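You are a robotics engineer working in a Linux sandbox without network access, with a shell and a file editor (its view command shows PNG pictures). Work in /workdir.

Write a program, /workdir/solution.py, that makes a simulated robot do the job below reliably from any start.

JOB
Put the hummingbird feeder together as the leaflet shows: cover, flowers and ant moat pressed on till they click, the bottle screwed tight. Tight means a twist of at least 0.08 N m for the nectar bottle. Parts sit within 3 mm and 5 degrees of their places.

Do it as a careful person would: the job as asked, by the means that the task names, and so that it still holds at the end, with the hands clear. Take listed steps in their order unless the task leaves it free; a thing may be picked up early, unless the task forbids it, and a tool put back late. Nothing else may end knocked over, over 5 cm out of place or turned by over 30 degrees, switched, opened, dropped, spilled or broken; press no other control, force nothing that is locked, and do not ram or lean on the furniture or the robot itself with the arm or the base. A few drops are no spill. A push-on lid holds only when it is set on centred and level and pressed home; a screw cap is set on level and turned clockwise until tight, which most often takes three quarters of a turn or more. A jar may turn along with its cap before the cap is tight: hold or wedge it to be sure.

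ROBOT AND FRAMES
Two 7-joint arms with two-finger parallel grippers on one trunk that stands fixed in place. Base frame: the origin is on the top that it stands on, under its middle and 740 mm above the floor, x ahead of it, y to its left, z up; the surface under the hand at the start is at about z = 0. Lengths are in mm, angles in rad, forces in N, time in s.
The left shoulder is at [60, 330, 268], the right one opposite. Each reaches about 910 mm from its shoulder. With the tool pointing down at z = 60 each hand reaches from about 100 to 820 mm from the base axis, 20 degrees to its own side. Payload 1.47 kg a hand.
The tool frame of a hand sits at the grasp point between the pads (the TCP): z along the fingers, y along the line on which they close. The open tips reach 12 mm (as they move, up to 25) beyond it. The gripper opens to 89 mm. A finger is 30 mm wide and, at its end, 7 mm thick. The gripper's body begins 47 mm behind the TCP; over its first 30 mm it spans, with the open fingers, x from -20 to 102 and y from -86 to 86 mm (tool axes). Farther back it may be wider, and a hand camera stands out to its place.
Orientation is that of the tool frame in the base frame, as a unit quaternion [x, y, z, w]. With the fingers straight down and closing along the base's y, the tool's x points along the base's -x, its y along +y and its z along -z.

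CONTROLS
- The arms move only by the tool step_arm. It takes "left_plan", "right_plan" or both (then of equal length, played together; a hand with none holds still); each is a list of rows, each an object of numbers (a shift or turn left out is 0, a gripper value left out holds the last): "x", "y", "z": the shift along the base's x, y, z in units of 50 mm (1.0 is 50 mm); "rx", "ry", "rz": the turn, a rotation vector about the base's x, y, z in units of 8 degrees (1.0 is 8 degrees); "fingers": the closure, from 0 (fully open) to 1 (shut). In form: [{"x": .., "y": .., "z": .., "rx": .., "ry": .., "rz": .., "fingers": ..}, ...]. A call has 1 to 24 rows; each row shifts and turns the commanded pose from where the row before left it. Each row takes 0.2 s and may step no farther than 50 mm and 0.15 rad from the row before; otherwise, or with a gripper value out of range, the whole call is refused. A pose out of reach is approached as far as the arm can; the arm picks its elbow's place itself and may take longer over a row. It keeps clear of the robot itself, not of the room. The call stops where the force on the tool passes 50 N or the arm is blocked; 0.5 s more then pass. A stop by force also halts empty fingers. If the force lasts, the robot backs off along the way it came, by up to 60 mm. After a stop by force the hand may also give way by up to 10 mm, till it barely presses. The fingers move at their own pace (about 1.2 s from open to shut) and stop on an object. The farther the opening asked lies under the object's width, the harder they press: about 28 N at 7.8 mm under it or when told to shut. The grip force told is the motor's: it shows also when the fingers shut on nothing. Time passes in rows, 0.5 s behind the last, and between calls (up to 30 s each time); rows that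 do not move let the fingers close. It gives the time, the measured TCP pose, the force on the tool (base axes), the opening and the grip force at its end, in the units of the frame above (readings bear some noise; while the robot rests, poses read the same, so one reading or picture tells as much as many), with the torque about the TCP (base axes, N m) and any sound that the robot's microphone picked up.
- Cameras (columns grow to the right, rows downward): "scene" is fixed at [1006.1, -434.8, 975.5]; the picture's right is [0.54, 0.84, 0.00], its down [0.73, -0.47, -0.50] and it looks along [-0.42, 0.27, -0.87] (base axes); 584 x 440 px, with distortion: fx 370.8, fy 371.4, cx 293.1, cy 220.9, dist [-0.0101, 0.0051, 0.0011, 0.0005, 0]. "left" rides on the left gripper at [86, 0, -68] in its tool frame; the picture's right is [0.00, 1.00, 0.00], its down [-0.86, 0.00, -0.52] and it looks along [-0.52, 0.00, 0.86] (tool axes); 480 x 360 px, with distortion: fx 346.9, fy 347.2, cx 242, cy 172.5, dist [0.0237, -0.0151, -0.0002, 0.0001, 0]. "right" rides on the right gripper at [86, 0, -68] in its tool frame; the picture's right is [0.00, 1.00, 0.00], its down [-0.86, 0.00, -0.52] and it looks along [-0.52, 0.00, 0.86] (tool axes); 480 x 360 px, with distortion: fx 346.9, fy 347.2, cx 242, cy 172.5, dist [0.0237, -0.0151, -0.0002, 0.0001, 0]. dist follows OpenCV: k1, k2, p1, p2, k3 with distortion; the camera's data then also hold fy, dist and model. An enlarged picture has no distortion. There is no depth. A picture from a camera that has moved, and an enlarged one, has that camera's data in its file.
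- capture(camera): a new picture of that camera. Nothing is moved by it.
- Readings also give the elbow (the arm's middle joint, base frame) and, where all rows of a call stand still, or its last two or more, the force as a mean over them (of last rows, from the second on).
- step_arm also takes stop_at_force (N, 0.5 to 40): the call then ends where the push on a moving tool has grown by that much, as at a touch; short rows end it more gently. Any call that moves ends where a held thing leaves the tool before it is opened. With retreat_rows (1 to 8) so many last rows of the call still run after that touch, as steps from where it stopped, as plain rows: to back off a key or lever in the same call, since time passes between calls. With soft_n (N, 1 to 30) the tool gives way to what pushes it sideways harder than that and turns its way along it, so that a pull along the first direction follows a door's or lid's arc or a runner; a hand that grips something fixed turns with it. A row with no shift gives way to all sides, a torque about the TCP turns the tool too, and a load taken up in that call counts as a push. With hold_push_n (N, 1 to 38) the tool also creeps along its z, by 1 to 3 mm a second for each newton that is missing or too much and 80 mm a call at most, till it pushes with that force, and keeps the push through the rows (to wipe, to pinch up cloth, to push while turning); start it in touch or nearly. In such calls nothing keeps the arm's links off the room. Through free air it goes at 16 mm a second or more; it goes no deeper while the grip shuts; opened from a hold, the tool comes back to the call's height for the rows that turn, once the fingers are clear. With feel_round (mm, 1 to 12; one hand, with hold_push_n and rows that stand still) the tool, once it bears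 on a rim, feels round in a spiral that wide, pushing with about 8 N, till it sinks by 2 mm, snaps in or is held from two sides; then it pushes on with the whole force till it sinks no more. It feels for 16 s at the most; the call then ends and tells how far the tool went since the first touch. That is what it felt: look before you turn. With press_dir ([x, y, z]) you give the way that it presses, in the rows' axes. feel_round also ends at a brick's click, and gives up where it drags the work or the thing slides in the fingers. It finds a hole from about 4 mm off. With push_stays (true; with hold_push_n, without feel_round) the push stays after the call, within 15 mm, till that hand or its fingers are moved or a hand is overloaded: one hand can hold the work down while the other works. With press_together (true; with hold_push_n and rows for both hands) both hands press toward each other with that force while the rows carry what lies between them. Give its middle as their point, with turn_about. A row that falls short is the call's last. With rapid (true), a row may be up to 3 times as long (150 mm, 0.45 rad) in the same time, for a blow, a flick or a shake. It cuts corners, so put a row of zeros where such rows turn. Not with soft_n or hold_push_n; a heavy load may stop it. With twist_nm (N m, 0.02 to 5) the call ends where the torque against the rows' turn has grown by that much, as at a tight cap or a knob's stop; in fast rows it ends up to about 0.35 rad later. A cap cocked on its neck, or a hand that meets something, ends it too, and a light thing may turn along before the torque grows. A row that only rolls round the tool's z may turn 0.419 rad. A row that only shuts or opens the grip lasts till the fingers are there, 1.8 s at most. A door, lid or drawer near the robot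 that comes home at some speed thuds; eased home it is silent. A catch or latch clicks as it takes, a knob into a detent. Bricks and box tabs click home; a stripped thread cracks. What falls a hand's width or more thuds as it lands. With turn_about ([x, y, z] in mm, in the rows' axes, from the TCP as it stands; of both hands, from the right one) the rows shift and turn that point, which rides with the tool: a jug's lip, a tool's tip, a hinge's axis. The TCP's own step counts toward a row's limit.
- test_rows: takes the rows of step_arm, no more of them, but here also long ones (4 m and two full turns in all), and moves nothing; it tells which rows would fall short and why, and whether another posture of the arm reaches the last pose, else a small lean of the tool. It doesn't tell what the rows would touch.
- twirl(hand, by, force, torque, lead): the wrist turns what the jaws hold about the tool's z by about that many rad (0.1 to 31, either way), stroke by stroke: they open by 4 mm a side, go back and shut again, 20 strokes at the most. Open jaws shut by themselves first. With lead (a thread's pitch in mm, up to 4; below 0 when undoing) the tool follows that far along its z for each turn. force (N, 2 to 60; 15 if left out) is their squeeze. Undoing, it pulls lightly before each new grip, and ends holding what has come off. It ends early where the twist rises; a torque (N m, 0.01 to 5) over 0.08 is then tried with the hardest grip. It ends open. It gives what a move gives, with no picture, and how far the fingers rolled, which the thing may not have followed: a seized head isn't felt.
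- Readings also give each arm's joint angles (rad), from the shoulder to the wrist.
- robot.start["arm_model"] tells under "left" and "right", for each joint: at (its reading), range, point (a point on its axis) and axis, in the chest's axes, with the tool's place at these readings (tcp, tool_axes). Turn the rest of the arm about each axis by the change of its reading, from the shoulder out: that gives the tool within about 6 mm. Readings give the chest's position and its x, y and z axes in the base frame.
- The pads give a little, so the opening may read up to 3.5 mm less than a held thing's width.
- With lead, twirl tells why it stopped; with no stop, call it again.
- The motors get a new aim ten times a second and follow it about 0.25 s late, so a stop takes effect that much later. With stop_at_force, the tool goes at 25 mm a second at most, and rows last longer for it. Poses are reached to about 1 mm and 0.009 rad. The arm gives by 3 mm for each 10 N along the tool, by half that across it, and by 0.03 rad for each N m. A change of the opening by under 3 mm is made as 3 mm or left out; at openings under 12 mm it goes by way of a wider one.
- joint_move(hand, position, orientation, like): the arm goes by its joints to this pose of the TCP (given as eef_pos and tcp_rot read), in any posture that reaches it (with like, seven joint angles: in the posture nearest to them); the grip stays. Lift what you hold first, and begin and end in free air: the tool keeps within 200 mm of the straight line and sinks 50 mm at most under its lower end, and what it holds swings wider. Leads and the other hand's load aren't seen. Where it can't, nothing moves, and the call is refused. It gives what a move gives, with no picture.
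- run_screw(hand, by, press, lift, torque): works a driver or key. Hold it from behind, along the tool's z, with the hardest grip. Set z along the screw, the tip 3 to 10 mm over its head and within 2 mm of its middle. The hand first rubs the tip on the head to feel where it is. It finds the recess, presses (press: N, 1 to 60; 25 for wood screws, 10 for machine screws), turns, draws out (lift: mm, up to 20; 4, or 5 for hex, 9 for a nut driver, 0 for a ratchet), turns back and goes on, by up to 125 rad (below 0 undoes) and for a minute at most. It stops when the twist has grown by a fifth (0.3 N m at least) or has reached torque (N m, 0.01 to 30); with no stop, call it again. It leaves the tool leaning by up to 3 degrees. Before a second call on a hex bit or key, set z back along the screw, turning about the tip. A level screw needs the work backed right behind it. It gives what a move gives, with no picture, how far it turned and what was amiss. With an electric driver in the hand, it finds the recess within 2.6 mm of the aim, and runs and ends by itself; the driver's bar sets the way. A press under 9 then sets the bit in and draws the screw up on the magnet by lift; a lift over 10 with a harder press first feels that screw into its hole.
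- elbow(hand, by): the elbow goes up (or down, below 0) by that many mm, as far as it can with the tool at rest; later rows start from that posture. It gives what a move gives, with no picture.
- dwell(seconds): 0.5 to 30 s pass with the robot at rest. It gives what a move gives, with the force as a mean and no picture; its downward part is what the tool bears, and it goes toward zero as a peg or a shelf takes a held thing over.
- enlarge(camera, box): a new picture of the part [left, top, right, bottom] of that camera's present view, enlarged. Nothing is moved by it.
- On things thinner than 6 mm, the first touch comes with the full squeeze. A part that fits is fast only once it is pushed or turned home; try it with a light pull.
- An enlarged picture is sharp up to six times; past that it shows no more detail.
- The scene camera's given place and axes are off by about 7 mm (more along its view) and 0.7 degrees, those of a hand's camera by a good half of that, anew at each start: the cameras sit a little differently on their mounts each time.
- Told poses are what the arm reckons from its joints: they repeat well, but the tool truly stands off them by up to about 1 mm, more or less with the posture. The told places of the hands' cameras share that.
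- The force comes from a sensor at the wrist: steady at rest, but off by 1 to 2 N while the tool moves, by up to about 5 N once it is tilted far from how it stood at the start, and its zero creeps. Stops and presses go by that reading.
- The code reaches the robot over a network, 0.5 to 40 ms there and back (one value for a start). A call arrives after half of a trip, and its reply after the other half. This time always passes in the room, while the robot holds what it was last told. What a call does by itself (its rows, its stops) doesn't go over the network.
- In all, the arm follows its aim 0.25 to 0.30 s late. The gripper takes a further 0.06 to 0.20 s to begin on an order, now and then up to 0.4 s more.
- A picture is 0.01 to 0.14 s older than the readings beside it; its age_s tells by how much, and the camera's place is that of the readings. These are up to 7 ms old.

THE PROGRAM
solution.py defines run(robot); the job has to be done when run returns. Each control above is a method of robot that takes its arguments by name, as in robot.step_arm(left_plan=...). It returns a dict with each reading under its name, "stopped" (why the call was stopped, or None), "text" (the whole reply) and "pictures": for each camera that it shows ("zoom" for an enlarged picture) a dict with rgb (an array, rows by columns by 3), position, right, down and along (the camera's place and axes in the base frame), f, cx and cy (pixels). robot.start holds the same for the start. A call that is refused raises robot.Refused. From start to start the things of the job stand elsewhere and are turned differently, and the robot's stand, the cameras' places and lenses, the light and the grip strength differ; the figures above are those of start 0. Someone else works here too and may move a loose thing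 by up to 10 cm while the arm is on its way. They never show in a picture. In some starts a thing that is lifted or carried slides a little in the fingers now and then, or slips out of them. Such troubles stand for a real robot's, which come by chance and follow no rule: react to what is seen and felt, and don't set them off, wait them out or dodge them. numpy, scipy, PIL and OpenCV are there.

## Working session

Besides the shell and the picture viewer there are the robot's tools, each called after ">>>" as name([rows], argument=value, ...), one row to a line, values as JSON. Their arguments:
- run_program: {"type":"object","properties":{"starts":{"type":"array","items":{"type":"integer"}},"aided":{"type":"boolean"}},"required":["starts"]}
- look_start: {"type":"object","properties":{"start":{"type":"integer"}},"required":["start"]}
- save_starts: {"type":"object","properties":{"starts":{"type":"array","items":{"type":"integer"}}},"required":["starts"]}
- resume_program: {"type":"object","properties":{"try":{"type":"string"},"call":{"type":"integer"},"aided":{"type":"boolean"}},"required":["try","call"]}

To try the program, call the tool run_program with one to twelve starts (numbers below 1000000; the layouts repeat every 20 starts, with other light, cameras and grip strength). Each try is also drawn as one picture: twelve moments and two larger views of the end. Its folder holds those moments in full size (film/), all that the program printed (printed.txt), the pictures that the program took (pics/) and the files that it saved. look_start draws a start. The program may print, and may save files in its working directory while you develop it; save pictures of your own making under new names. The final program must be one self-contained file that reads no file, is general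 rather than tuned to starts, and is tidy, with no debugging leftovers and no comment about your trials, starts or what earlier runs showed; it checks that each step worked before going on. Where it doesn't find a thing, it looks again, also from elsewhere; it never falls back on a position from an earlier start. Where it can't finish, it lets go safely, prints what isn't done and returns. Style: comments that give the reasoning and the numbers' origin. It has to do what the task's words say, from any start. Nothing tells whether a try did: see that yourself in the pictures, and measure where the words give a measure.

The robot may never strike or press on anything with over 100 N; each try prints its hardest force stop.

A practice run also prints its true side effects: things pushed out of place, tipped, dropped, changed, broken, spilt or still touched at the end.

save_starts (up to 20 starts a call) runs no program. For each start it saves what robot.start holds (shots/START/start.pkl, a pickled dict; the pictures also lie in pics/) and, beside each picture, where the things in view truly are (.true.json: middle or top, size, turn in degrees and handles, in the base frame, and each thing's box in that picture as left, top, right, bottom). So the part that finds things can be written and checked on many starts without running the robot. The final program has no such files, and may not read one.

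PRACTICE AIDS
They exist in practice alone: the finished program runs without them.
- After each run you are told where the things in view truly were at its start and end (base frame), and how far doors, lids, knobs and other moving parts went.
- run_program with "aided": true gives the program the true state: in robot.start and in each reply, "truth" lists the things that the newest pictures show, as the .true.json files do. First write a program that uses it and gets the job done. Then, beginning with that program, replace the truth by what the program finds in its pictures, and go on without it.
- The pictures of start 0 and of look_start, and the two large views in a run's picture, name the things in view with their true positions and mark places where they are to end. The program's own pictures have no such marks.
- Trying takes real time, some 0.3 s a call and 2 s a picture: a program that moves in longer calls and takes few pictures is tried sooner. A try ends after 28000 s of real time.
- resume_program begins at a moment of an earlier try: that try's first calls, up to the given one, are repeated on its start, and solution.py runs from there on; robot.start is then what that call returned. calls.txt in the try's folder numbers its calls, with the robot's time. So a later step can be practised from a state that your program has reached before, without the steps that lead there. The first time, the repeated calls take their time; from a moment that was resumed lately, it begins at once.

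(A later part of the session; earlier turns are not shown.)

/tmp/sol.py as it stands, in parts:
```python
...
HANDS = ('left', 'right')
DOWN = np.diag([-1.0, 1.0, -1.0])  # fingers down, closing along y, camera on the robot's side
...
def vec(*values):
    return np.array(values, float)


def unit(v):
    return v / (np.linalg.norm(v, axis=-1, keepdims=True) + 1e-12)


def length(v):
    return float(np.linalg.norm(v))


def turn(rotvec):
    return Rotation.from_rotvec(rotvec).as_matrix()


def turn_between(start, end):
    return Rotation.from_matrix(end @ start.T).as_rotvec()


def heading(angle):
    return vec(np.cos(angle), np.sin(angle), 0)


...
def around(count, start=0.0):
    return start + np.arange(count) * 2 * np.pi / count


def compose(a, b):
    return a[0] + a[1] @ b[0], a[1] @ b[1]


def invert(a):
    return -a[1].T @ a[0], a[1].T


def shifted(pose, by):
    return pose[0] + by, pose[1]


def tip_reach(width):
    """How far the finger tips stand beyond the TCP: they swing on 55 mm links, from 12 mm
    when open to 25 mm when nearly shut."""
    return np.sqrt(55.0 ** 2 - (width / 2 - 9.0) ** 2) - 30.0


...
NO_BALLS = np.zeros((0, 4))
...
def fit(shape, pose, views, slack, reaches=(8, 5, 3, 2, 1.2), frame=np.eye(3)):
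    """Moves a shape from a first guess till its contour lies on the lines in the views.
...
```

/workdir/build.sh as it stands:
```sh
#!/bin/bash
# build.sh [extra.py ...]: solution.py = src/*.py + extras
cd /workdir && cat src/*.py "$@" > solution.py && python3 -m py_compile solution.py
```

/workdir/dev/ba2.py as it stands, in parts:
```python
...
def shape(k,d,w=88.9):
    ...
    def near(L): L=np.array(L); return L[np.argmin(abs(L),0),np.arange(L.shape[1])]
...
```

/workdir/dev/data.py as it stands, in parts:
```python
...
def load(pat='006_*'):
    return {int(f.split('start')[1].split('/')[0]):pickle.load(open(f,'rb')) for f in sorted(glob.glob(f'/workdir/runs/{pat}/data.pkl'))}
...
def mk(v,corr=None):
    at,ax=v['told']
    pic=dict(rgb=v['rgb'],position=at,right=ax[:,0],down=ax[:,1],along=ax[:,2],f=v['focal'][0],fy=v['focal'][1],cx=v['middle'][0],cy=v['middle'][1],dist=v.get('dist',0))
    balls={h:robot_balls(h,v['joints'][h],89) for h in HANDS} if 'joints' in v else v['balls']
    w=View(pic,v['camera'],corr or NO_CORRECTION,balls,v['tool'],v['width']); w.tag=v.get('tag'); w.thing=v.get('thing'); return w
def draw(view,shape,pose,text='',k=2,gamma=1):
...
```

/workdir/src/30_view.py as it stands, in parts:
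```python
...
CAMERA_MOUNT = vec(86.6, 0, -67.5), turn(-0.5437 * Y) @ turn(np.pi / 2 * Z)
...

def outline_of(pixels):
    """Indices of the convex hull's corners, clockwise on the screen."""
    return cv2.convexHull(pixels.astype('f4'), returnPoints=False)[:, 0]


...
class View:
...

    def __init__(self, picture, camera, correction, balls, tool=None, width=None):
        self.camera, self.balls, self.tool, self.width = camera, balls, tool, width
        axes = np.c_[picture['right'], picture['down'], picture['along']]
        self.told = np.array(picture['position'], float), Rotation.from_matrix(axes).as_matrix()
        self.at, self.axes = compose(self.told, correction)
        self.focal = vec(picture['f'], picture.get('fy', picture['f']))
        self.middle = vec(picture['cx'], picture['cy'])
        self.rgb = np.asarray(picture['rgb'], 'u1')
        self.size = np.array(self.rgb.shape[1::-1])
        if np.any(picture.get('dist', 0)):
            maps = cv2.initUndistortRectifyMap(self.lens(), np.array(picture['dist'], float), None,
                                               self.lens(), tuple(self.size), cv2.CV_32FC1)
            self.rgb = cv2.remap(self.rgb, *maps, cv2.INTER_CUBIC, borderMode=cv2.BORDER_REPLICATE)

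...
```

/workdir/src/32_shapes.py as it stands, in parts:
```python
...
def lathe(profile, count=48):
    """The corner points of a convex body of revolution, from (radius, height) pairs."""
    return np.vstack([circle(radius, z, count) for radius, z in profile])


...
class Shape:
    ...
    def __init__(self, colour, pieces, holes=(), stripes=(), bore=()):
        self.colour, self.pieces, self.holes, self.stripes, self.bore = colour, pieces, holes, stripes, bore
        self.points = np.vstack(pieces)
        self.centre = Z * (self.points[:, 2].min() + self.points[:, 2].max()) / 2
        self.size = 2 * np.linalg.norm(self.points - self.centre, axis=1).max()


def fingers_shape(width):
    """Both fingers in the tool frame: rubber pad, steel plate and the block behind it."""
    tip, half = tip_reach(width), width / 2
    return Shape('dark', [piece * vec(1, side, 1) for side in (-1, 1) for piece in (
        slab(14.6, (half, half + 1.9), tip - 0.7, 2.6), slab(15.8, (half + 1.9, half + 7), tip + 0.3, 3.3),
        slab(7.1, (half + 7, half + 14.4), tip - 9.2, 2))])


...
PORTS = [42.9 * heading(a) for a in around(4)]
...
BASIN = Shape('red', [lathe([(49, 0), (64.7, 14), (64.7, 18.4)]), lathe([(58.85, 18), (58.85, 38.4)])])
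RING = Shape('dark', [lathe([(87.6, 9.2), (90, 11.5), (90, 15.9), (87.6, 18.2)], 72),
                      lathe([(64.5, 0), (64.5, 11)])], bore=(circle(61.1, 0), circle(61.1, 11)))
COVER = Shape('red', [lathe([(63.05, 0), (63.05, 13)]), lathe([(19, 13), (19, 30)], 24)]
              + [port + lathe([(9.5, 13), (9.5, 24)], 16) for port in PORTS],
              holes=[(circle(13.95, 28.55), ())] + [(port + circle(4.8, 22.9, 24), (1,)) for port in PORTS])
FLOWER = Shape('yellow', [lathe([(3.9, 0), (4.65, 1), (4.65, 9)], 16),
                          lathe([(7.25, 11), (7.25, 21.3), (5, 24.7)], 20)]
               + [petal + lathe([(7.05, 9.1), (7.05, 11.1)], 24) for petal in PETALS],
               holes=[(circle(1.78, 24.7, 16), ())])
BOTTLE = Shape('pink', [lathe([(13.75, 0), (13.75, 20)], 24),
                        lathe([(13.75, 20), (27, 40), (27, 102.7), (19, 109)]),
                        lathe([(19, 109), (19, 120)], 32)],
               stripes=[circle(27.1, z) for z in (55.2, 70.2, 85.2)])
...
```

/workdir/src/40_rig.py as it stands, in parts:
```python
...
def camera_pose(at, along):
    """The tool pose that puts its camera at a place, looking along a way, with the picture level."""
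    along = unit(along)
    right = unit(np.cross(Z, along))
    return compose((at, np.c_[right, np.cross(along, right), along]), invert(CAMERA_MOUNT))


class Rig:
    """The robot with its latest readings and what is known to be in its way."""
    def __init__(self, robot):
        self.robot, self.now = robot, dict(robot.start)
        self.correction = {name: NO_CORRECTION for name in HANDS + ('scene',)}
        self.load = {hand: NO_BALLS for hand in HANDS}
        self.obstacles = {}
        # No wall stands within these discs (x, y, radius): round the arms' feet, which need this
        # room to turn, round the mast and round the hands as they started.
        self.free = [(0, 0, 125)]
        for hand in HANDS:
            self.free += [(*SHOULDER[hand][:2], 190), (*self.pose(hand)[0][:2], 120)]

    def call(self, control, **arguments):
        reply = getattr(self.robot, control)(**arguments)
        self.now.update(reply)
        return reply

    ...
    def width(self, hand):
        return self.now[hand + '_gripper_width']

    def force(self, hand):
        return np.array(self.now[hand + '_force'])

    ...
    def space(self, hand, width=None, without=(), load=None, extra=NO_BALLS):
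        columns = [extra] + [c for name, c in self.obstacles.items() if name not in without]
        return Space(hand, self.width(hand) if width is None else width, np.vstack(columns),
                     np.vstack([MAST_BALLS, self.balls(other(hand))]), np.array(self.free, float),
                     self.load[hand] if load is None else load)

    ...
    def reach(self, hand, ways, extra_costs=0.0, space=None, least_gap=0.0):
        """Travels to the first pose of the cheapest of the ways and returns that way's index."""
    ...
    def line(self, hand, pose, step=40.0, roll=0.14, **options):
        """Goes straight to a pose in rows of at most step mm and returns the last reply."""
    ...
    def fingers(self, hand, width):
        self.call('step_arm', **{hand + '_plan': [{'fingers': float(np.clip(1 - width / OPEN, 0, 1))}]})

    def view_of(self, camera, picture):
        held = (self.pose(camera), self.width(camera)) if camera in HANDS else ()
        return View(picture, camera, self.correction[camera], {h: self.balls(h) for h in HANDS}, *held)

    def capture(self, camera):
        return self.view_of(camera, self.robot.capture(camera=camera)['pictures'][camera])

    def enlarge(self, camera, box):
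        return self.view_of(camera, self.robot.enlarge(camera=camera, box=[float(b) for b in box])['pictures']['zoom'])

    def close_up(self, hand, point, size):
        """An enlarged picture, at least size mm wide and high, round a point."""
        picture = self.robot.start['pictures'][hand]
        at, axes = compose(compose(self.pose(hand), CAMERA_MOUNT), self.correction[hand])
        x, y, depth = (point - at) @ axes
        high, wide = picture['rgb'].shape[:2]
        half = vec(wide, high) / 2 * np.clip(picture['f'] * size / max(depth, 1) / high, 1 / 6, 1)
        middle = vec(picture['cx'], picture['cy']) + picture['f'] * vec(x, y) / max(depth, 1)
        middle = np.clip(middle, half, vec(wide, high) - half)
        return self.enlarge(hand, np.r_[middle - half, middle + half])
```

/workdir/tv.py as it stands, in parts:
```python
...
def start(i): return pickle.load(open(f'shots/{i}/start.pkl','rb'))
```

View /workdir/v/a.png

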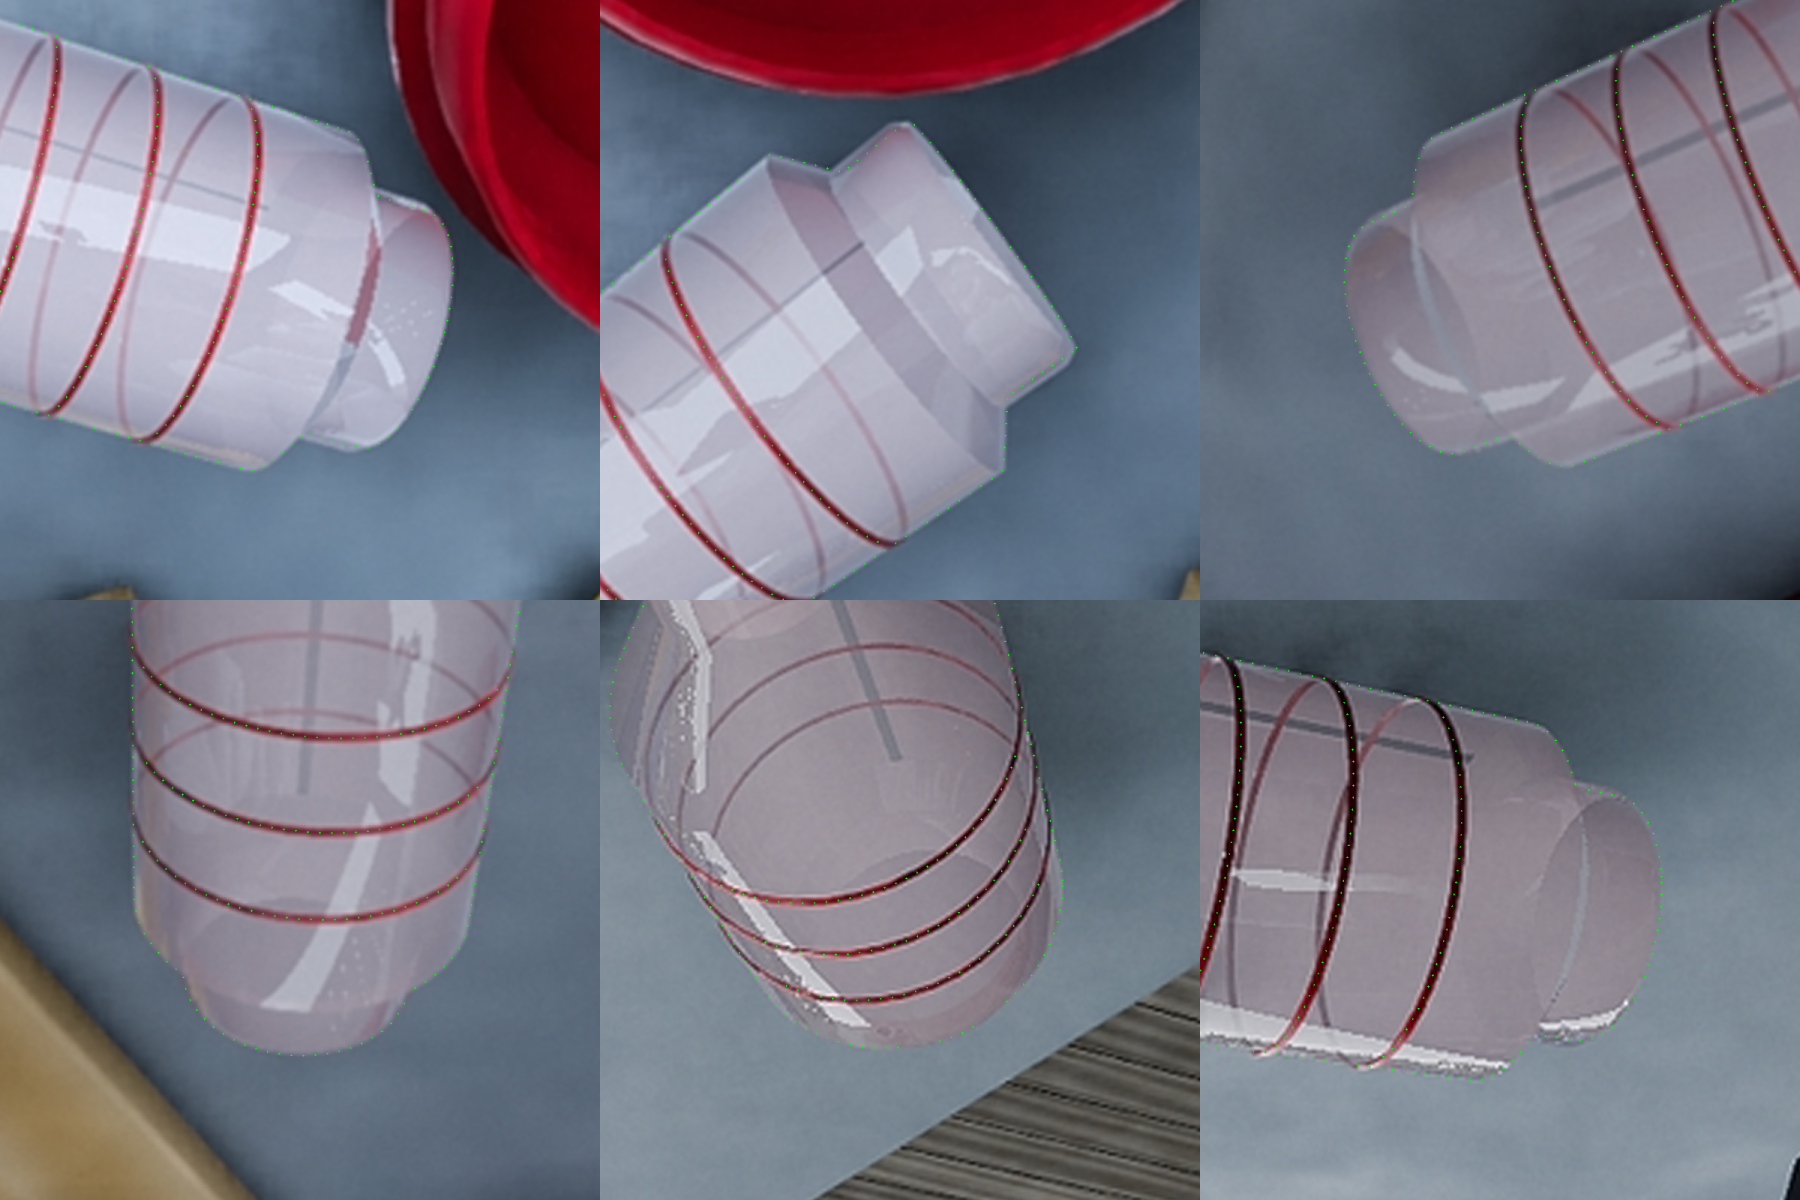

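```bash
cd /workdir && python3 - <<'EOF'
s=open('src/32_shapes.py').read()
s=s.replace("(27, 102.7), (19, 109)]","(27, 101), (20, 106.5)]").replace("lathe([(19, 109), (19, 120)], 32)","lathe([(20, 106.5), (20, 118.8), (19, 120)], 32)")
open('src/32_shapes.py','w').write(s)
s=open('src/30_view.py').read()
s=s.replace("def __init__(self, picture, camera, correction, balls, tool=None, width=None):\n        self.camera, self.balls, self.tool, self.width = camera, balls, tool, width","def __init__(self, picture, camera, correction, balls, mount=None, width=None):\n        self.camera, self.balls, self.width = camera, balls, width")
s=s.replace("""        axes = np.c_[picture['right'], picture['down'], picture['along']]
        self.told = np.array(picture['position'], float), Rotation.from_matrix(axes).as_matrix()
""","""        self.told = told_pose(picture)
        self.tool = mount and compose(self.told, invert(mount))
""")
s=s.replace("def outline_of(pixels):","""def told_pose(picture):
    axes = np.c_[picture['right'], picture['down'], picture['along']]
    return np.array(picture['position'], float), Rotation.from_matrix(axes).as_matrix()


def outline_of(pixels):""")
open('src/30_view.py','w').write(s)
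s=open('src/40_rig.py').read()
s=s.replace("""        self.load = {hand""","""        self.mount = {hand: compose(invert(self.pose(hand)), told_pose(robot.start['pictures'][hand]))
                      for hand in HANDS}
        self.load = {hand""")
s=s.replace("held = (self.pose(camera), self.width(camera))","held = (self.mount[camera], self.width(camera))")
s=s.replace("compose(compose(self.pose(hand), CAMERA_MOUNT), self.correction[hand])","compose(compose(self.pose(hand), self.mount[hand]), self.correction[hand])")
open('src/40_rig.py','w').write(s)
s=open('dev/data.py').read()
s=s.replace("balls,v['tool'],v['width'])","balls,v['tool'] and compose(invert(v['tool']),v['told']),v['width'])")
open('dev/data.py','w').write(s)
EOF
cat > exp/e5.py <<'EOF'

import pickle, os
def run(robot):
    np.set_printoptions(precision=2,suppress=True,linewidth=200)
    rig=Rig(robot); D=[]; log=open('log.txt','w'); truth={}
    def P(*a): print(*a,file=log,flush=True)
    OFF=[0,0,1.2,2.2,3.2,1.8][int(abs(robot.start['pictures']['scene']['f'])*10)%6]; P(os.getcwd(),'OFF',OFF)
    def keep(v,tag):
        D.append(dict({k:x for k,x in v.__dict__.items() if k not in('logs','tints','robot_mask')},tag=tag,corr=rig.correction[v.camera])); return v
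    def tr(name,near=None,cam='scene'):
        L=[t for t in robot.capture(camera=cam)['truth'] if name in t['name']]
        if near is not None: L=sorted(L,key=lambda t:length(np.array(t['centre'][:2])-near[:2]))[:1]
        return L
    def st(cam): P('  truth',[(t['name'][-6:],t['centre'],t['yaw'],t['tilt']) for t in robot.capture(camera=cam)['truth'] if length(np.array(t['centre'][:2])-site[:2])<90])
    def show(h,tag,r):
        P(tag,'t',r['time_s'],rig.pose(h)[0],'F',rig.force(h),'T',r[h+'_wrist_torque'],'w',rig.width(h),r['stopped'],'|'.join(l for l in r['text'].split('\n') if not l.startswith(('left_','right_','chest','time_s','truth')))[:400],[ (k,r[k]) for k in r if not k.startswith(('left_','right_','chest','time_s','truth','text','stopped','pictures'))])
    def calibrate(h):
        F=[keep(rig.enlarge(h,b),'finger') for b in ([0,210,200,360],[280,210,480,360])]
        for w in F: w.robot_mask=np.zeros(w.rgb.shape[:2],'u1')
        pose,sc=fit(fingers_shape(rig.width(h)),F[0].tool,F,(4,4,4,.005,.005,.005),(7,6,4,3,2,1,.6),F[0].tool[1])
        rig.correction[h]=compose(compose(invert(F[0].told),F[0].tool),compose(invert(pose),F[0].told)); P('calib',h,rig.correction[h][0],sc)
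    def look(h,shape,pose,els=(1.03,1.25,.8,.6),d=None,slack=(10,10,.7,.01,.01,.3),go=True):
        c=pose[0]+pose[1]@shape.centre; d=d or 160+shape.size*.55
        opts=[(a,e) for a in around(12) for e in els]
        if go: rig.reach(h,[[camera_pose(c+(heading(a)*np.cos(e)+Z*np.sin(e))*d,-(heading(a)*np.cos(e)+Z*np.sin(e)))] for a,e in opts],np.array([abs(e-els[0])*2 for a,e in opts]),least_gap=12)
        v=keep(rig.close_up(h,c,shape.size+20),'look'); pose,sc=fit(shape,pose,[v],slack); P('  look',h,pose[0],pose[1][:,2],round(sc,2)); return pose
    def grasp(r,low,width,yaw,tilt):
        cl=heading(yaw); u=np.cross(cl,Z); a=np.sin(tilt)*u-np.cos(tilt)*Z
        e=max(4,15-25*abs(tilt)); tipc=r*cl+u*np.sign(tilt)*(15*np.cos(tilt)-e)+Z*(low+15*abs(np.sin(tilt)))
        return tipc-a*tip_reach(width),np.c_[np.cross(cl,a),cl,a]
    def pick(h,name,pose,G,opening,hold=0):
        rig.obstacles.pop(name,None); rig.fingers(h,opening)
        ways=[[shifted(g,-50*g[1][:,2]),g,shifted(g,60*Z)] for g in (compose(pose,g) for g in G)]
        i=rig.reach(h,ways); rig.line(h,shifted(ways[i][1],-6*ways[i][1][1][:,2])); rig.line(h,ways[i][1]); rig.fingers(h,hold); show(h,'grip '+name,rig.now)
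        held=compose(invert(rig.pose(h)),pose); show(h,'lift',rig.line(h,ways[i][2])); return held
    def inhand(h,shape,held):
        pose=compose(rig.pose(h),held); v=keep(rig.close_up(h,pose[0]+pose[1]@shape.centre,shape.size+15),'held')
        p,sc=fit(shape,compose(v.tool,held),[v],(3,1,3,.02,.1,.05),(4,3,2,1.2,.8),v.tool[1]); n=compose(invert(v.tool),p); P('  inhand d',n[0]-held[0],np.degrees(turn_between(held[1],n[1])),round(sc,2)); return n
    def over(h,held,foot,up,load):
        rig.load[h]=np.c_[held[0]+load[:,:3]@held[1].T,load[:,3]]
        T=[compose((foot,turn(Z*y)),invert(held)) for y in around(24)]
        sp=rig.space(h,without=['feeder'],load=NO_BALLS)
        i=rig.reach(h,[[shifted(t,up*Z),t] for t in T],space=sp); rig.load[h]=NO_BALLS; return turn(Z*around(24)[i])
    def press(h,T,depth,stepmm,fmax=42):
        rig.line(h,shifted(T,(depth+3)*Z)); rig.line(h,shifted(T,(depth+3)*Z)); P('  seat z',T[0])
        show(h,'touch',rig.line(h,shifted(T,-1*Z),stop_at_force=3))
        for k in range(22):
            r=rig.call('step_arm',**{h+'_plan':[{'z':-stepmm/50}]}); show(h,' push',r)
            if 'click' in r['text'] or r['stopped'] or rig.force(h)[2]>fmax: break
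    def release(h,opening):
        f=rig.force(h)[2]; rig.call('step_arm',**{h+'_plan':[{'z':max(0,f-3)*.28/50}]}); show(h,'eased',rig.now)
        rig.fingers(h,opening); p=rig.pose(h); rig.line(h,shifted(p,-60*p[1][:,2]))
    B=lambda c,r:np.array([[*c,r]],float)
    try:
        for h in HANDS:
            at,R=rig.pose(h); rig.line(h,(vec(at[0],at[1],max(330,at[2])),R))
        rig.obstacles['leaflet']=np.array([(615+y,90-x,35,min(275,(y+97)*2.2+50)) for x in np.linspace(-190,190,9) for y in np.linspace(-70,80,4)])
        rig.obstacles['board']=np.array([(212,538+y,35,55) for y in np.linspace(-150,150,7)]); rig.obstacles['low']=np.array([[300,200,800,5.]])
        rig.free+=[(480,0,250),(400,300,220),(400,-300,190),(14,796,130),(360,533,130)]
        site=vec(350,170,0); I=np.eye(3); L,Rt='left','right'
        rig.reach(Rt,[[(vec(380,-330,400),turn(Z*y)@DOWN)] for y in around(8)]); calibrate(Rt)
        rig.reach(L,[[(vec(380,250,300),turn(Z*y)@DOWN)] for y in (0,.3,-.3)]); calibrate(L)
        c0=lambda t:np.array(t['centre'])*(1,1,0)
        basin=look(L,BASIN,(c0(tr('basin',cam=L)[0]),I))
        held=pick(L,'basin',basin,[grasp(57.5,23,3,y,0) for y in around(12)],22); held=inhand(L,BASIN,held)
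        Ry=over(L,held,site,50,B((0,0,20),65)); T=compose((site,Ry),invert(held)); rig.line(L,shifted(T,5*Z)); show(L,'down',rig.line(L,shifted(T,-3*Z),stop_at_force=3)); release(L,22)
        basin=look(L,BASIN,(site,I)); rig.obstacles['feeder']=B(site[:2].tolist()+[91],70)
        t=tr('ring')[0]; ring=look(L,RING,(c0(t),turn(Z*np.radians(t['yaw']))),slack=(10,10,.7,.01,.01,.001))
        held=pick(L,'ring',ring,[grasp(86.3,7,8,y,0) for y in around(6,np.pi/6)],22); 
        Ry=over(L,held,basin[0]+18.4*Z,45,B((0,0,10),20)); held=inhand(L,RING,held); T=compose((basin[0]+18.4*Z+OFF*X,Ry),invert(held))
        rig.line(L,shifted(T,26*Z)); show(L,'ring down',rig.line(L,shifted(T,-3*Z),stop_at_force=4)); P('  want',T[0]); release(L,22); st(L)
        basin=look(L,RING,(basin[0]+18.4*Z,I)); basin=(basin[0]*(1,1,0),I)
        look(L,BASIN,(basin[0]+25*Z,I),els=(.45,.6),d=290,slack=(.1,)*6)
        t=tr('cover')[0]; cover=look(Rt,COVER,(c0(t),turn(Z*np.radians(t['yaw']+45))))
        held=pick(Rt,'cover',cover,[grasp(0,14.5,38,y,0) for y in around(4,np.pi/4)],52)
        Ry=over(Rt,held,basin[0]+28*Z,45,B((0,0,15),20)); held=inhand(Rt,COVER,held); keep(rig.close_up(L,basin[0]+55*Z,170),'obs')
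        press(Rt,compose((basin[0]+28*Z+OFF*X,Ry),invert(held)),12,1.5); keep(rig.close_up(L,basin[0]+35*Z,150),'obs'); st(L); release(Rt,52); st(L)
        rig.reach(Rt,[[(vec(300,-330,400),turn(Z*y)@DOWN)] for y in around(8)])
        cover=look(L,COVER,(basin[0]+28*Z,Ry),slack=(10,10,5,.02,.02,.3))
        look(Rt,BASIN,(basin[0]+40*Z,I),els=(.45,.6),d=290,slack=(.1,)*6)
        for k,f in enumerate((vec(360,533,0),vec(159,633,0))):
            t=tr('flower',f,L if k else 'scene'); t=t[0] if t and length(c0(t[0])-f)<110 else dict(centre=f,yaw=(-51,24)[k])
            fl=look(L,FLOWER,(c0(t),turn(Z*np.radians(t['yaw']+36))))
            if k: rig.obstacles.pop('board')
            held=pick(L,'flower',fl,[grasp(0,12.6,13.5,y,0) for y in around(12)],28); inhand(L,FLOWER,held)
            port=cover[0]+cover[1]@(PORTS[2*k]+15*Z); Ry=over(L,held,port,40,B((0,0,12),15)); n=inhand(L,FLOWER,held)
            cover=look(L,COVER,cover,go=False,slack=(3,3,1,.01,.01,.05)); port=cover[0]+cover[1]@(PORTS[2*k]+15*Z); keep(rig.close_up(Rt,port+35*Z,90),'obs')
            press(L,compose((port+OFF*(X,Y)[k]*(1,.7)[k],Ry),invert(held)),9,1.2); keep(rig.close_up(Rt,port+15*Z,60),'obs'); st(Rt); release(L,28); st(L)
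        rig.obstacles['board']=np.array([(212,538+y,35,55) for y in np.linspace(-150,150,7)])
        c=vec(14,796,27); rig.reach(L,[[(vec(100,760,200),turn(Z*y)@DOWN)] for y in around(12)]); t=tr('bottle',cam=L); c=np.array(t[0]['centre']) if t else c
        look(L,BOTTLE,(c-60*Z,I),slack=(.1,)*6); v=rig.close_up(L,c,160); best=max((fit(BOTTLE,(c-R@BOTTLE.centre,R),[v],(5,5,2,.03,.03,.2)) for R in (np.c_[Z,np.cross(heading(a),Z),heading(a)] for a in around(12))),key=lambda r:r[1]); bottle=best[0]; P('bottle',bottle,best[1])
        ax=bottle[1][:,2]; cl=unit(np.cross(Z,ax)); a=unit(-ax-Z); pp=bottle[0]+75*ax
        G=[compose(invert(bottle),(pp-a*(tip_reach(54)-12),np.c_[np.cross(cl*s,a),cl*s,a])) for s in (1,-1)]; G=[g for g in G if g[1][2,0]<0]
        held=pick(L,'bottle',bottle,G,74); held=inhand(L,BOTTLE,held); rig.line(L,shifted(rig.pose(L),80*Z))
        Ry=over(L,held,cover[0]+22*Z,30,np.array([[0,0,z,27.] for z in (27,60,93)])); held=inhand(L,BOTTLE,held); keep(rig.capture(L),'wide')
        cover=look(L,COVER,cover,go=False,slack=(3,3,1,.01,.01,.05)); keep(rig.close_up(Rt,cover[0]+70*Z,170),'obs')
        press(L,compose((cover[0]+18*Z+OFF*X,Ry),invert(held)),13,1.5,12); keep(rig.close_up(Rt,cover[0]+70*Z,170),'obs'); st(Rt); release(L,74); st(Rt)
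        pickle.dump(dict(cover=cover,corr=rig.correction),open('state.pkl','wb')); P('cover',cover,rig.correction)
    except Failed as e: P('FAILED',e); print('FAILED',e)
    finally: pickle.dump(D,open('data.pkl','wb')); log.close()
EOF
./build.sh exp/e5.py && python3 - <<'EOF'
import pickle
print(pickle.load(open('/workdir/shots/4/start.pkl','rb'))['pictures']['scene']['f'])
EOF
```

```text
532.8
```

>>> run_program(starts=[4,24,44,64,84,104,124,144], aided=true)

```text
start 4: the program ran to its end; ended at 173 s after 190 calls; force stops 0; side effects: none; picture: runs/009_start4/film.png
truly, at the start (base frame, mm): feeder basin middle [285.0, 239.0, 20.0], turned -82.0 degrees; perch ring middle [211.0, 33.0, 10.0], turned 178.0 degrees; feeder cover middle [342.0, -215.0, 15.0], turned -113.0 degrees; plastic flower middle [169.0, 261.0, 13.0], turned 55.0 degrees; plastic flower middle [360.0, 533.0, 13.0], turned -51.0 degrees; plastic flower middle [260.0, 438.0, 12.0], turned -5.0 degrees; plastic flower middle [159.0, 633.0, 13.0], turned 24.0 degrees; nectar bottle middle [14.0, 796.0, 27.0], turned 153.0 degrees; ant moat middle [339.0, 464.0, 28.0], turned 10.0 degrees; feeder leaflet middle [615.0, 90.0, 133.0], turned -90.0 degrees; drying board middle [212.0, 538.0, 28.0], turned -93.0 degrees
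truly, at the end (base frame, mm): feeder basin middle [359.0, 173.0, 20.0], turned -83.0 degrees; perch ring middle [359.0, 173.0, 28.0], turned -180.0 degrees; feeder cover middle [359.0, 173.0, 45.0], turned -77.0 degrees; plastic flower middle [169.0, 261.0, 13.0], turned 55.0 degrees; plastic flower middle [395.0, 150.0, 58.0], turned -112.0 degrees; plastic flower middle [260.0, 438.0, 12.0], turned -5.0 degrees; plastic flower middle [322.0, 195.0, 58.0], turned -91.0 degrees; nectar bottle middle [14.0, 796.0, 27.0], turned 153.0 degrees; ant moat middle [339.0, 464.0, 28.0], turned 10.0 degrees; feeder leaflet middle [615.0, 90.0, 133.0], turned -90.0 degrees; drying board middle [212.0, 538.0, 28.0], turned -93.0 degrees
FAILED the left hand finds no way there

start 24: the program ran to its end; ended at 179 s after 198 calls; force stops 0; side effects: none; picture: runs/009_start24/film.png
truly, at the start (base frame, mm): feeder basin middle [285.0, 239.0, 20.0], turned -82.0 degrees; perch ring middle [211.0, 33.0, 10.0], turned 178.0 degrees; feeder cover middle [342.0, -215.0, 15.0], turned -113.0 degrees; plastic flower middle [169.0, 261.0, 13.0], turned 55.0 degrees; plastic flower middle [360.0, 533.0, 13.0], turned -51.0 degrees; plastic flower middle [260.0, 438.0, 12.0], turned -5.0 degrees; plastic flower middle [159.0, 633.0, 13.0], turned 24.0 degrees; nectar bottle middle [14.0, 796.0, 27.0], turned 153.0 degrees; ant moat middle [339.0, 464.0, 28.0], turned 10.0 degrees; feeder leaflet middle [615.0, 90.0, 133.0], turned -90.0 degrees; drying board middle [212.0, 538.0, 28.0], turned -93.0 degrees
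truly, at the end (base frame, mm): feeder basin middle [365.0, 352.0, 20.0], turned -87.0 degrees; perch ring middle [345.0, 169.0, 10.0], turned -140.0 degrees; feeder cover middle [354.0, 159.0, 26.0], turned -81.0 degrees; plastic flower middle [169.0, 261.0, 13.0], turned 55.0 degrees; plastic flower middle [384.0, 175.0, 37.0], turned -96.0 degrees; plastic flower middle [260.0, 438.0, 12.0], turned -5.0 degrees; plastic flower middle [314.0, 156.0, 36.0], turned 124.0 degrees; nectar bottle middle [14.0, 796.0, 27.0], turned 153.0 degrees; ant moat middle [339.0, 464.0, 28.0], turned 10.0 degrees; feeder leaflet middle [615.0, 90.0, 133.0], turned -90.0 degrees; drying board middle [212.0, 538.0, 28.0], turned -93.0 degrees
FAILED the left hand finds no way there

start 44: the program ran to its end; ended at 162 s after 186 calls; force stops 0; side effects: none; picture: runs/009_start44/film.png
truly, at the start (base frame, mm): feeder basin middle [285.0, 239.0, 20.0], turned -82.0 degrees; perch ring middle [211.0, 33.0, 10.0], turned 178.0 degrees; feeder cover middle [342.0, -215.0, 15.0], turned -113.0 degrees; plastic flower middle [169.0, 261.0, 13.0], turned 55.0 degrees; plastic flower middle [360.0, 533.0, 13.0], turned -51.0 degrees; plastic flower middle [260.0, 438.0, 12.0], turned -5.0 degrees; plastic flower middle [159.0, 633.0, 13.0], turned 24.0 degrees; nectar bottle middle [14.0, 796.0, 27.0], turned 153.0 degrees; ant moat middle [339.0, 464.0, 28.0], turned 10.0 degrees; feeder leaflet middle [615.0, 90.0, 133.0], turned -90.0 degrees; drying board middle [212.0, 538.0, 28.0], turned -93.0 degrees
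truly, at the end (base frame, mm): feeder basin middle [357.0, 174.0, 20.0], turned -97.0 degrees; perch ring middle [357.0, 173.0, 28.0], turned -151.0 degrees; feeder cover middle [357.0, 174.0, 45.0], turned -74.0 degrees; plastic flower middle [169.0, 261.0, 13.0], turned 55.0 degrees; plastic flower middle [395.0, 152.0, 58.0], turned -112.0 degrees; plastic flower middle [260.0, 438.0, 12.0], turned -5.0 degrees; plastic flower middle [320.0, 195.0, 58.0], turned -82.0 degrees; nectar bottle middle [14.0, 796.0, 27.0], turned 153.0 degrees; ant moat middle [339.0, 464.0, 28.0], turned 10.0 degrees; feeder leaflet middle [615.0, 90.0, 133.0], turned -90.0 degrees; drying board middle [212.0, 538.0, 28.0], turned -93.0 degrees
FAILED the left hand finds no way there

start 64: the program ran to its end; ended at 182 s after 193 calls; force stops 0; side effects: none; picture: runs/009_start64/film.png
truly, at the start (base frame, mm): feeder basin middle [285.0, 239.0, 20.0], turned -82.0 degrees; perch ring middle [211.0, 33.0, 10.0], turned 178.0 degrees; feeder cover middle [342.0, -215.0, 15.0], turned -113.0 degrees; plastic flower middle [169.0, 261.0, 13.0], turned 55.0 degrees; plastic flower middle [360.0, 533.0, 13.0], turned -51.0 degrees; plastic flower middle [260.0, 438.0, 12.0], turned -5.0 degrees; plastic flower middle [159.0, 633.0, 13.0], turned 24.0 degrees; nectar bottle middle [14.0, 796.0, 27.0], turned 153.0 degrees; ant moat middle [339.0, 464.0, 28.0], turned 10.0 degrees; feeder leaflet middle [615.0, 90.0, 133.0], turned -90.0 degrees; drying board middle [212.0, 538.0, 28.0], turned -93.0 degrees
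truly, at the end (base frame, mm): feeder basin middle [364.0, 172.0, 20.0], turned -101.0 degrees; perch ring middle [153.0, -24.0, 10.0], turned -145.0 degrees; feeder cover middle [364.0, 172.0, 45.0], turned -78.0 degrees; plastic flower middle [169.0, 261.0, 13.0], turned 55.0 degrees; plastic flower middle [400.0, 148.0, 58.0], turned -114.0 degrees; plastic flower middle [260.0, 438.0, 12.0], turned -5.0 degrees; plastic flower middle [328.0, 195.0, 58.0], turned -83.0 degrees; nectar bottle middle [14.0, 796.0, 27.0], turned 153.0 degrees; ant moat middle [339.0, 464.0, 28.0], turned 10.0 degrees; feeder leaflet middle [615.0, 90.0, 133.0], turned -90.0 degrees; drying board middle [212.0, 538.0, 28.0], turned -93.0 degrees
FAILED the left hand finds no way there

start 84: the program ran to its end; ended at 169 s after 191 calls; force stops 0; side effects: none; picture: runs/009_start84/film.png
truly, at the start (base frame, mm): feeder basin middle [285.0, 239.0, 20.0], turned -82.0 degrees; perch ring middle [211.0, 33.0, 10.0], turned 178.0 degrees; plastic flower middle [169.0, 261.0, 13.0], turned 55.0 degrees; plastic flower middle [360.0, 533.0, 13.0], turned -51.0 degrees; plastic flower middle [260.0, 438.0, 12.0], turned -5.0 degrees; plastic flower middle [159.0, 633.0, 13.0], turned 24.0 degrees; nectar bottle middle [14.0, 796.0, 27.0], turned 153.0 degrees; ant moat middle [339.0, 464.0, 28.0], turned 10.0 degrees; feeder leaflet middle [615.0, 90.0, 133.0], turned -90.0 degrees; drying board middle [212.0, 538.0, 28.0], turned -93.0 degrees
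truly, at the end (base frame, mm): feeder basin middle [363.0, 171.0, 20.0], turned -99.0 degrees; perch ring middle [364.0, 171.0, 28.0], turned -179.0 degrees; feeder cover middle [363.0, 171.0, 45.0], turned -75.0 degrees; plastic flower middle [169.0, 261.0, 13.0], turned 55.0 degrees; plastic flower middle [401.0, 150.0, 58.0], turned -111.0 degrees; plastic flower middle [260.0, 438.0, 12.0], turned -5.0 degrees; plastic flower middle [326.0, 192.0, 58.0], turned -82.0 degrees; nectar bottle middle [14.0, 796.0, 27.0], turned 153.0 degrees; ant moat middle [339.0, 464.0, 28.0], turned 10.0 degrees; feeder leaflet middle [615.0, 90.0, 133.0], turned -90.0 degrees; drying board middle [212.0, 538.0, 28.0], turned -93.0 degrees
FAILED the left hand finds no way there

start 104: the program ran to its end; ended at 178 s after 199 calls; force stops 1, the hardest at 50 N; side effects: none; picture: runs/009_start104/film.png
truly, at the start (base frame, mm): feeder basin middle [285.0, 239.0, 20.0], turned -82.0 degrees; perch ring middle [211.0, 33.0, 10.0], turned 178.0 degrees; feeder cover middle [342.0, -215.0, 15.0], turned -113.0 degrees; plastic flower middle [169.0, 261.0, 13.0], turned 55.0 degrees; plastic flower middle [360.0, 533.0, 13.0], turned -51.0 degrees; plastic flower middle [260.0, 438.0, 12.0], turned -5.0 degrees; plastic flower middle [159.0, 633.0, 13.0], turned 24.0 degrees; nectar bottle middle [14.0, 796.0, 27.0], turned 153.0 degrees; ant moat middle [339.0, 464.0, 28.0], turned 10.0 degrees; drying board middle [212.0, 538.0, 28.0], turned -93.0 degrees; feeder leaflet middle [615.0, 90.0, 133.0], turned -90.0 degrees
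truly, at the end (base frame, mm): feeder basin middle [371.0, 171.0, 20.0], turned -109.0 degrees; perch ring middle [372.0, 171.0, 28.0], turned -156.0 degrees; feeder cover middle [345.0, -218.0, 15.0], turned -113.0 degrees; plastic flower middle [169.0, 261.0, 13.0], turned 55.0 degrees; plastic flower middle [338.0, 179.0, 16.0], turned -99.0 degrees; plastic flower middle [260.0, 438.0, 12.0], turned -5.0 degrees; plastic flower middle [403.0, 175.0, 16.0], turned 173.0 degrees; nectar bottle middle [14.0, 796.0, 27.0], turned 153.0 degrees; ant moat middle [339.0, 464.0, 28.0], turned 10.0 degrees; feeder leaflet middle [615.0, 90.0, 133.0], turned -90.0 degrees; drying board middle [212.0, 538.0, 28.0], turned -93.0 degrees
FAILED the left hand finds no way there

start 124: the program ran to its end; ended at 178 s after 199 calls; force stops 0; side effects: none; picture: runs/009_start124/film.png
truly, at the start (base frame, mm): feeder basin middle [285.0, 239.0, 20.0], turned -82.0 degrees; perch ring middle [211.0, 33.0, 10.0], turned 178.0 degrees; feeder cover middle [342.0, -215.0, 15.0], turned -113.0 degrees; plastic flower middle [360.0, 533.0, 13.0], turned -51.0 degrees; plastic flower middle [260.0, 438.0, 12.0], turned -5.0 degrees; plastic flower middle [159.0, 633.0, 13.0], turned 24.0 degrees; nectar bottle middle [14.0, 796.0, 27.0], turned 153.0 degrees; ant moat middle [339.0, 464.0, 28.0], turned 10.0 degrees; feeder leaflet middle [615.0, 90.0, 133.0], turned -90.0 degrees; drying board middle [212.0, 538.0, 28.0], turned -93.0 degrees
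truly, at the end (base frame, mm): feeder basin middle [355.0, 175.0, 20.0], turned -112.0 degrees; perch ring middle [355.0, 176.0, 28.0], turned -152.0 degrees; feeder cover middle [353.0, -217.0, 15.0], turned -114.0 degrees; plastic flower middle [169.0, 261.0, 13.0], turned 55.0 degrees; plastic flower middle [336.0, 206.0, 15.0], turned 20.0 degrees; plastic flower middle [260.0, 438.0, 12.0], turned -5.0 degrees; plastic flower middle [321.0, 195.0, 18.0], turned -108.0 degrees; nectar bottle middle [14.0, 796.0, 27.0], turned 153.0 degrees; ant moat middle [339.0, 464.0, 28.0], turned 10.0 degrees; feeder leaflet middle [615.0, 90.0, 133.0], turned -90.0 degrees; drying board middle [212.0, 538.0, 28.0], turned -93.0 degrees
FAILED the left hand finds no way there

start 144: the program ran to its end; ended at 183 s after 199 calls; force stops 0; side effects: none; picture: runs/009_start144/film.png
truly, at the start (base frame, mm): feeder basin middle [285.0, 239.0, 20.0], turned -82.0 degrees; perch ring middle [211.0, 33.0, 10.0], turned 178.0 degrees; feeder cover middle [342.0, -215.0, 15.0], turned -113.0 degrees; plastic flower middle [169.0, 261.0, 13.0], turned 55.0 degrees; plastic flower middle [360.0, 533.0, 13.0], turned -51.0 degrees; plastic flower middle [260.0, 438.0, 12.0], turned -5.0 degrees; plastic flower middle [159.0, 633.0, 13.0], turned 24.0 degrees; nectar bottle middle [14.0, 796.0, 27.0], turned 153.0 degrees; ant moat middle [339.0, 464.0, 28.0], turned 10.0 degrees; feeder leaflet middle [615.0, 90.0, 133.0], turned -90.0 degrees; drying board middle [212.0, 538.0, 28.0], turned -93.0 degrees
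truly, at the end (base frame, mm): feeder basin middle [301.0, 369.0, 20.0], turned -61.0 degrees; perch ring middle [355.0, 162.0, 10.0], turned -145.0 degrees; feeder cover middle [363.0, 161.0, 26.0], turned -76.0 degrees; plastic flower middle [169.0, 261.0, 13.0], turned 55.0 degrees; plastic flower middle [400.0, 138.0, 39.0], turned -113.0 degrees; plastic flower middle [374.0, 630.0, 11.0], turned 177.0 degrees; plastic flower middle [326.0, 183.0, 40.0], turned -143.0 degrees; nectar bottle middle [14.0, 796.0, 27.0], turned 153.0 degrees; ant moat middle [339.0, 464.0, 28.0], turned 10.0 degrees; feeder leaflet middle [615.0, 90.0, 133.0], turned -90.0 degrees; drying board middle [211.0, 538.0, 28.0], turned -93.0 degrees
FAILED the left hand finds no way there
```

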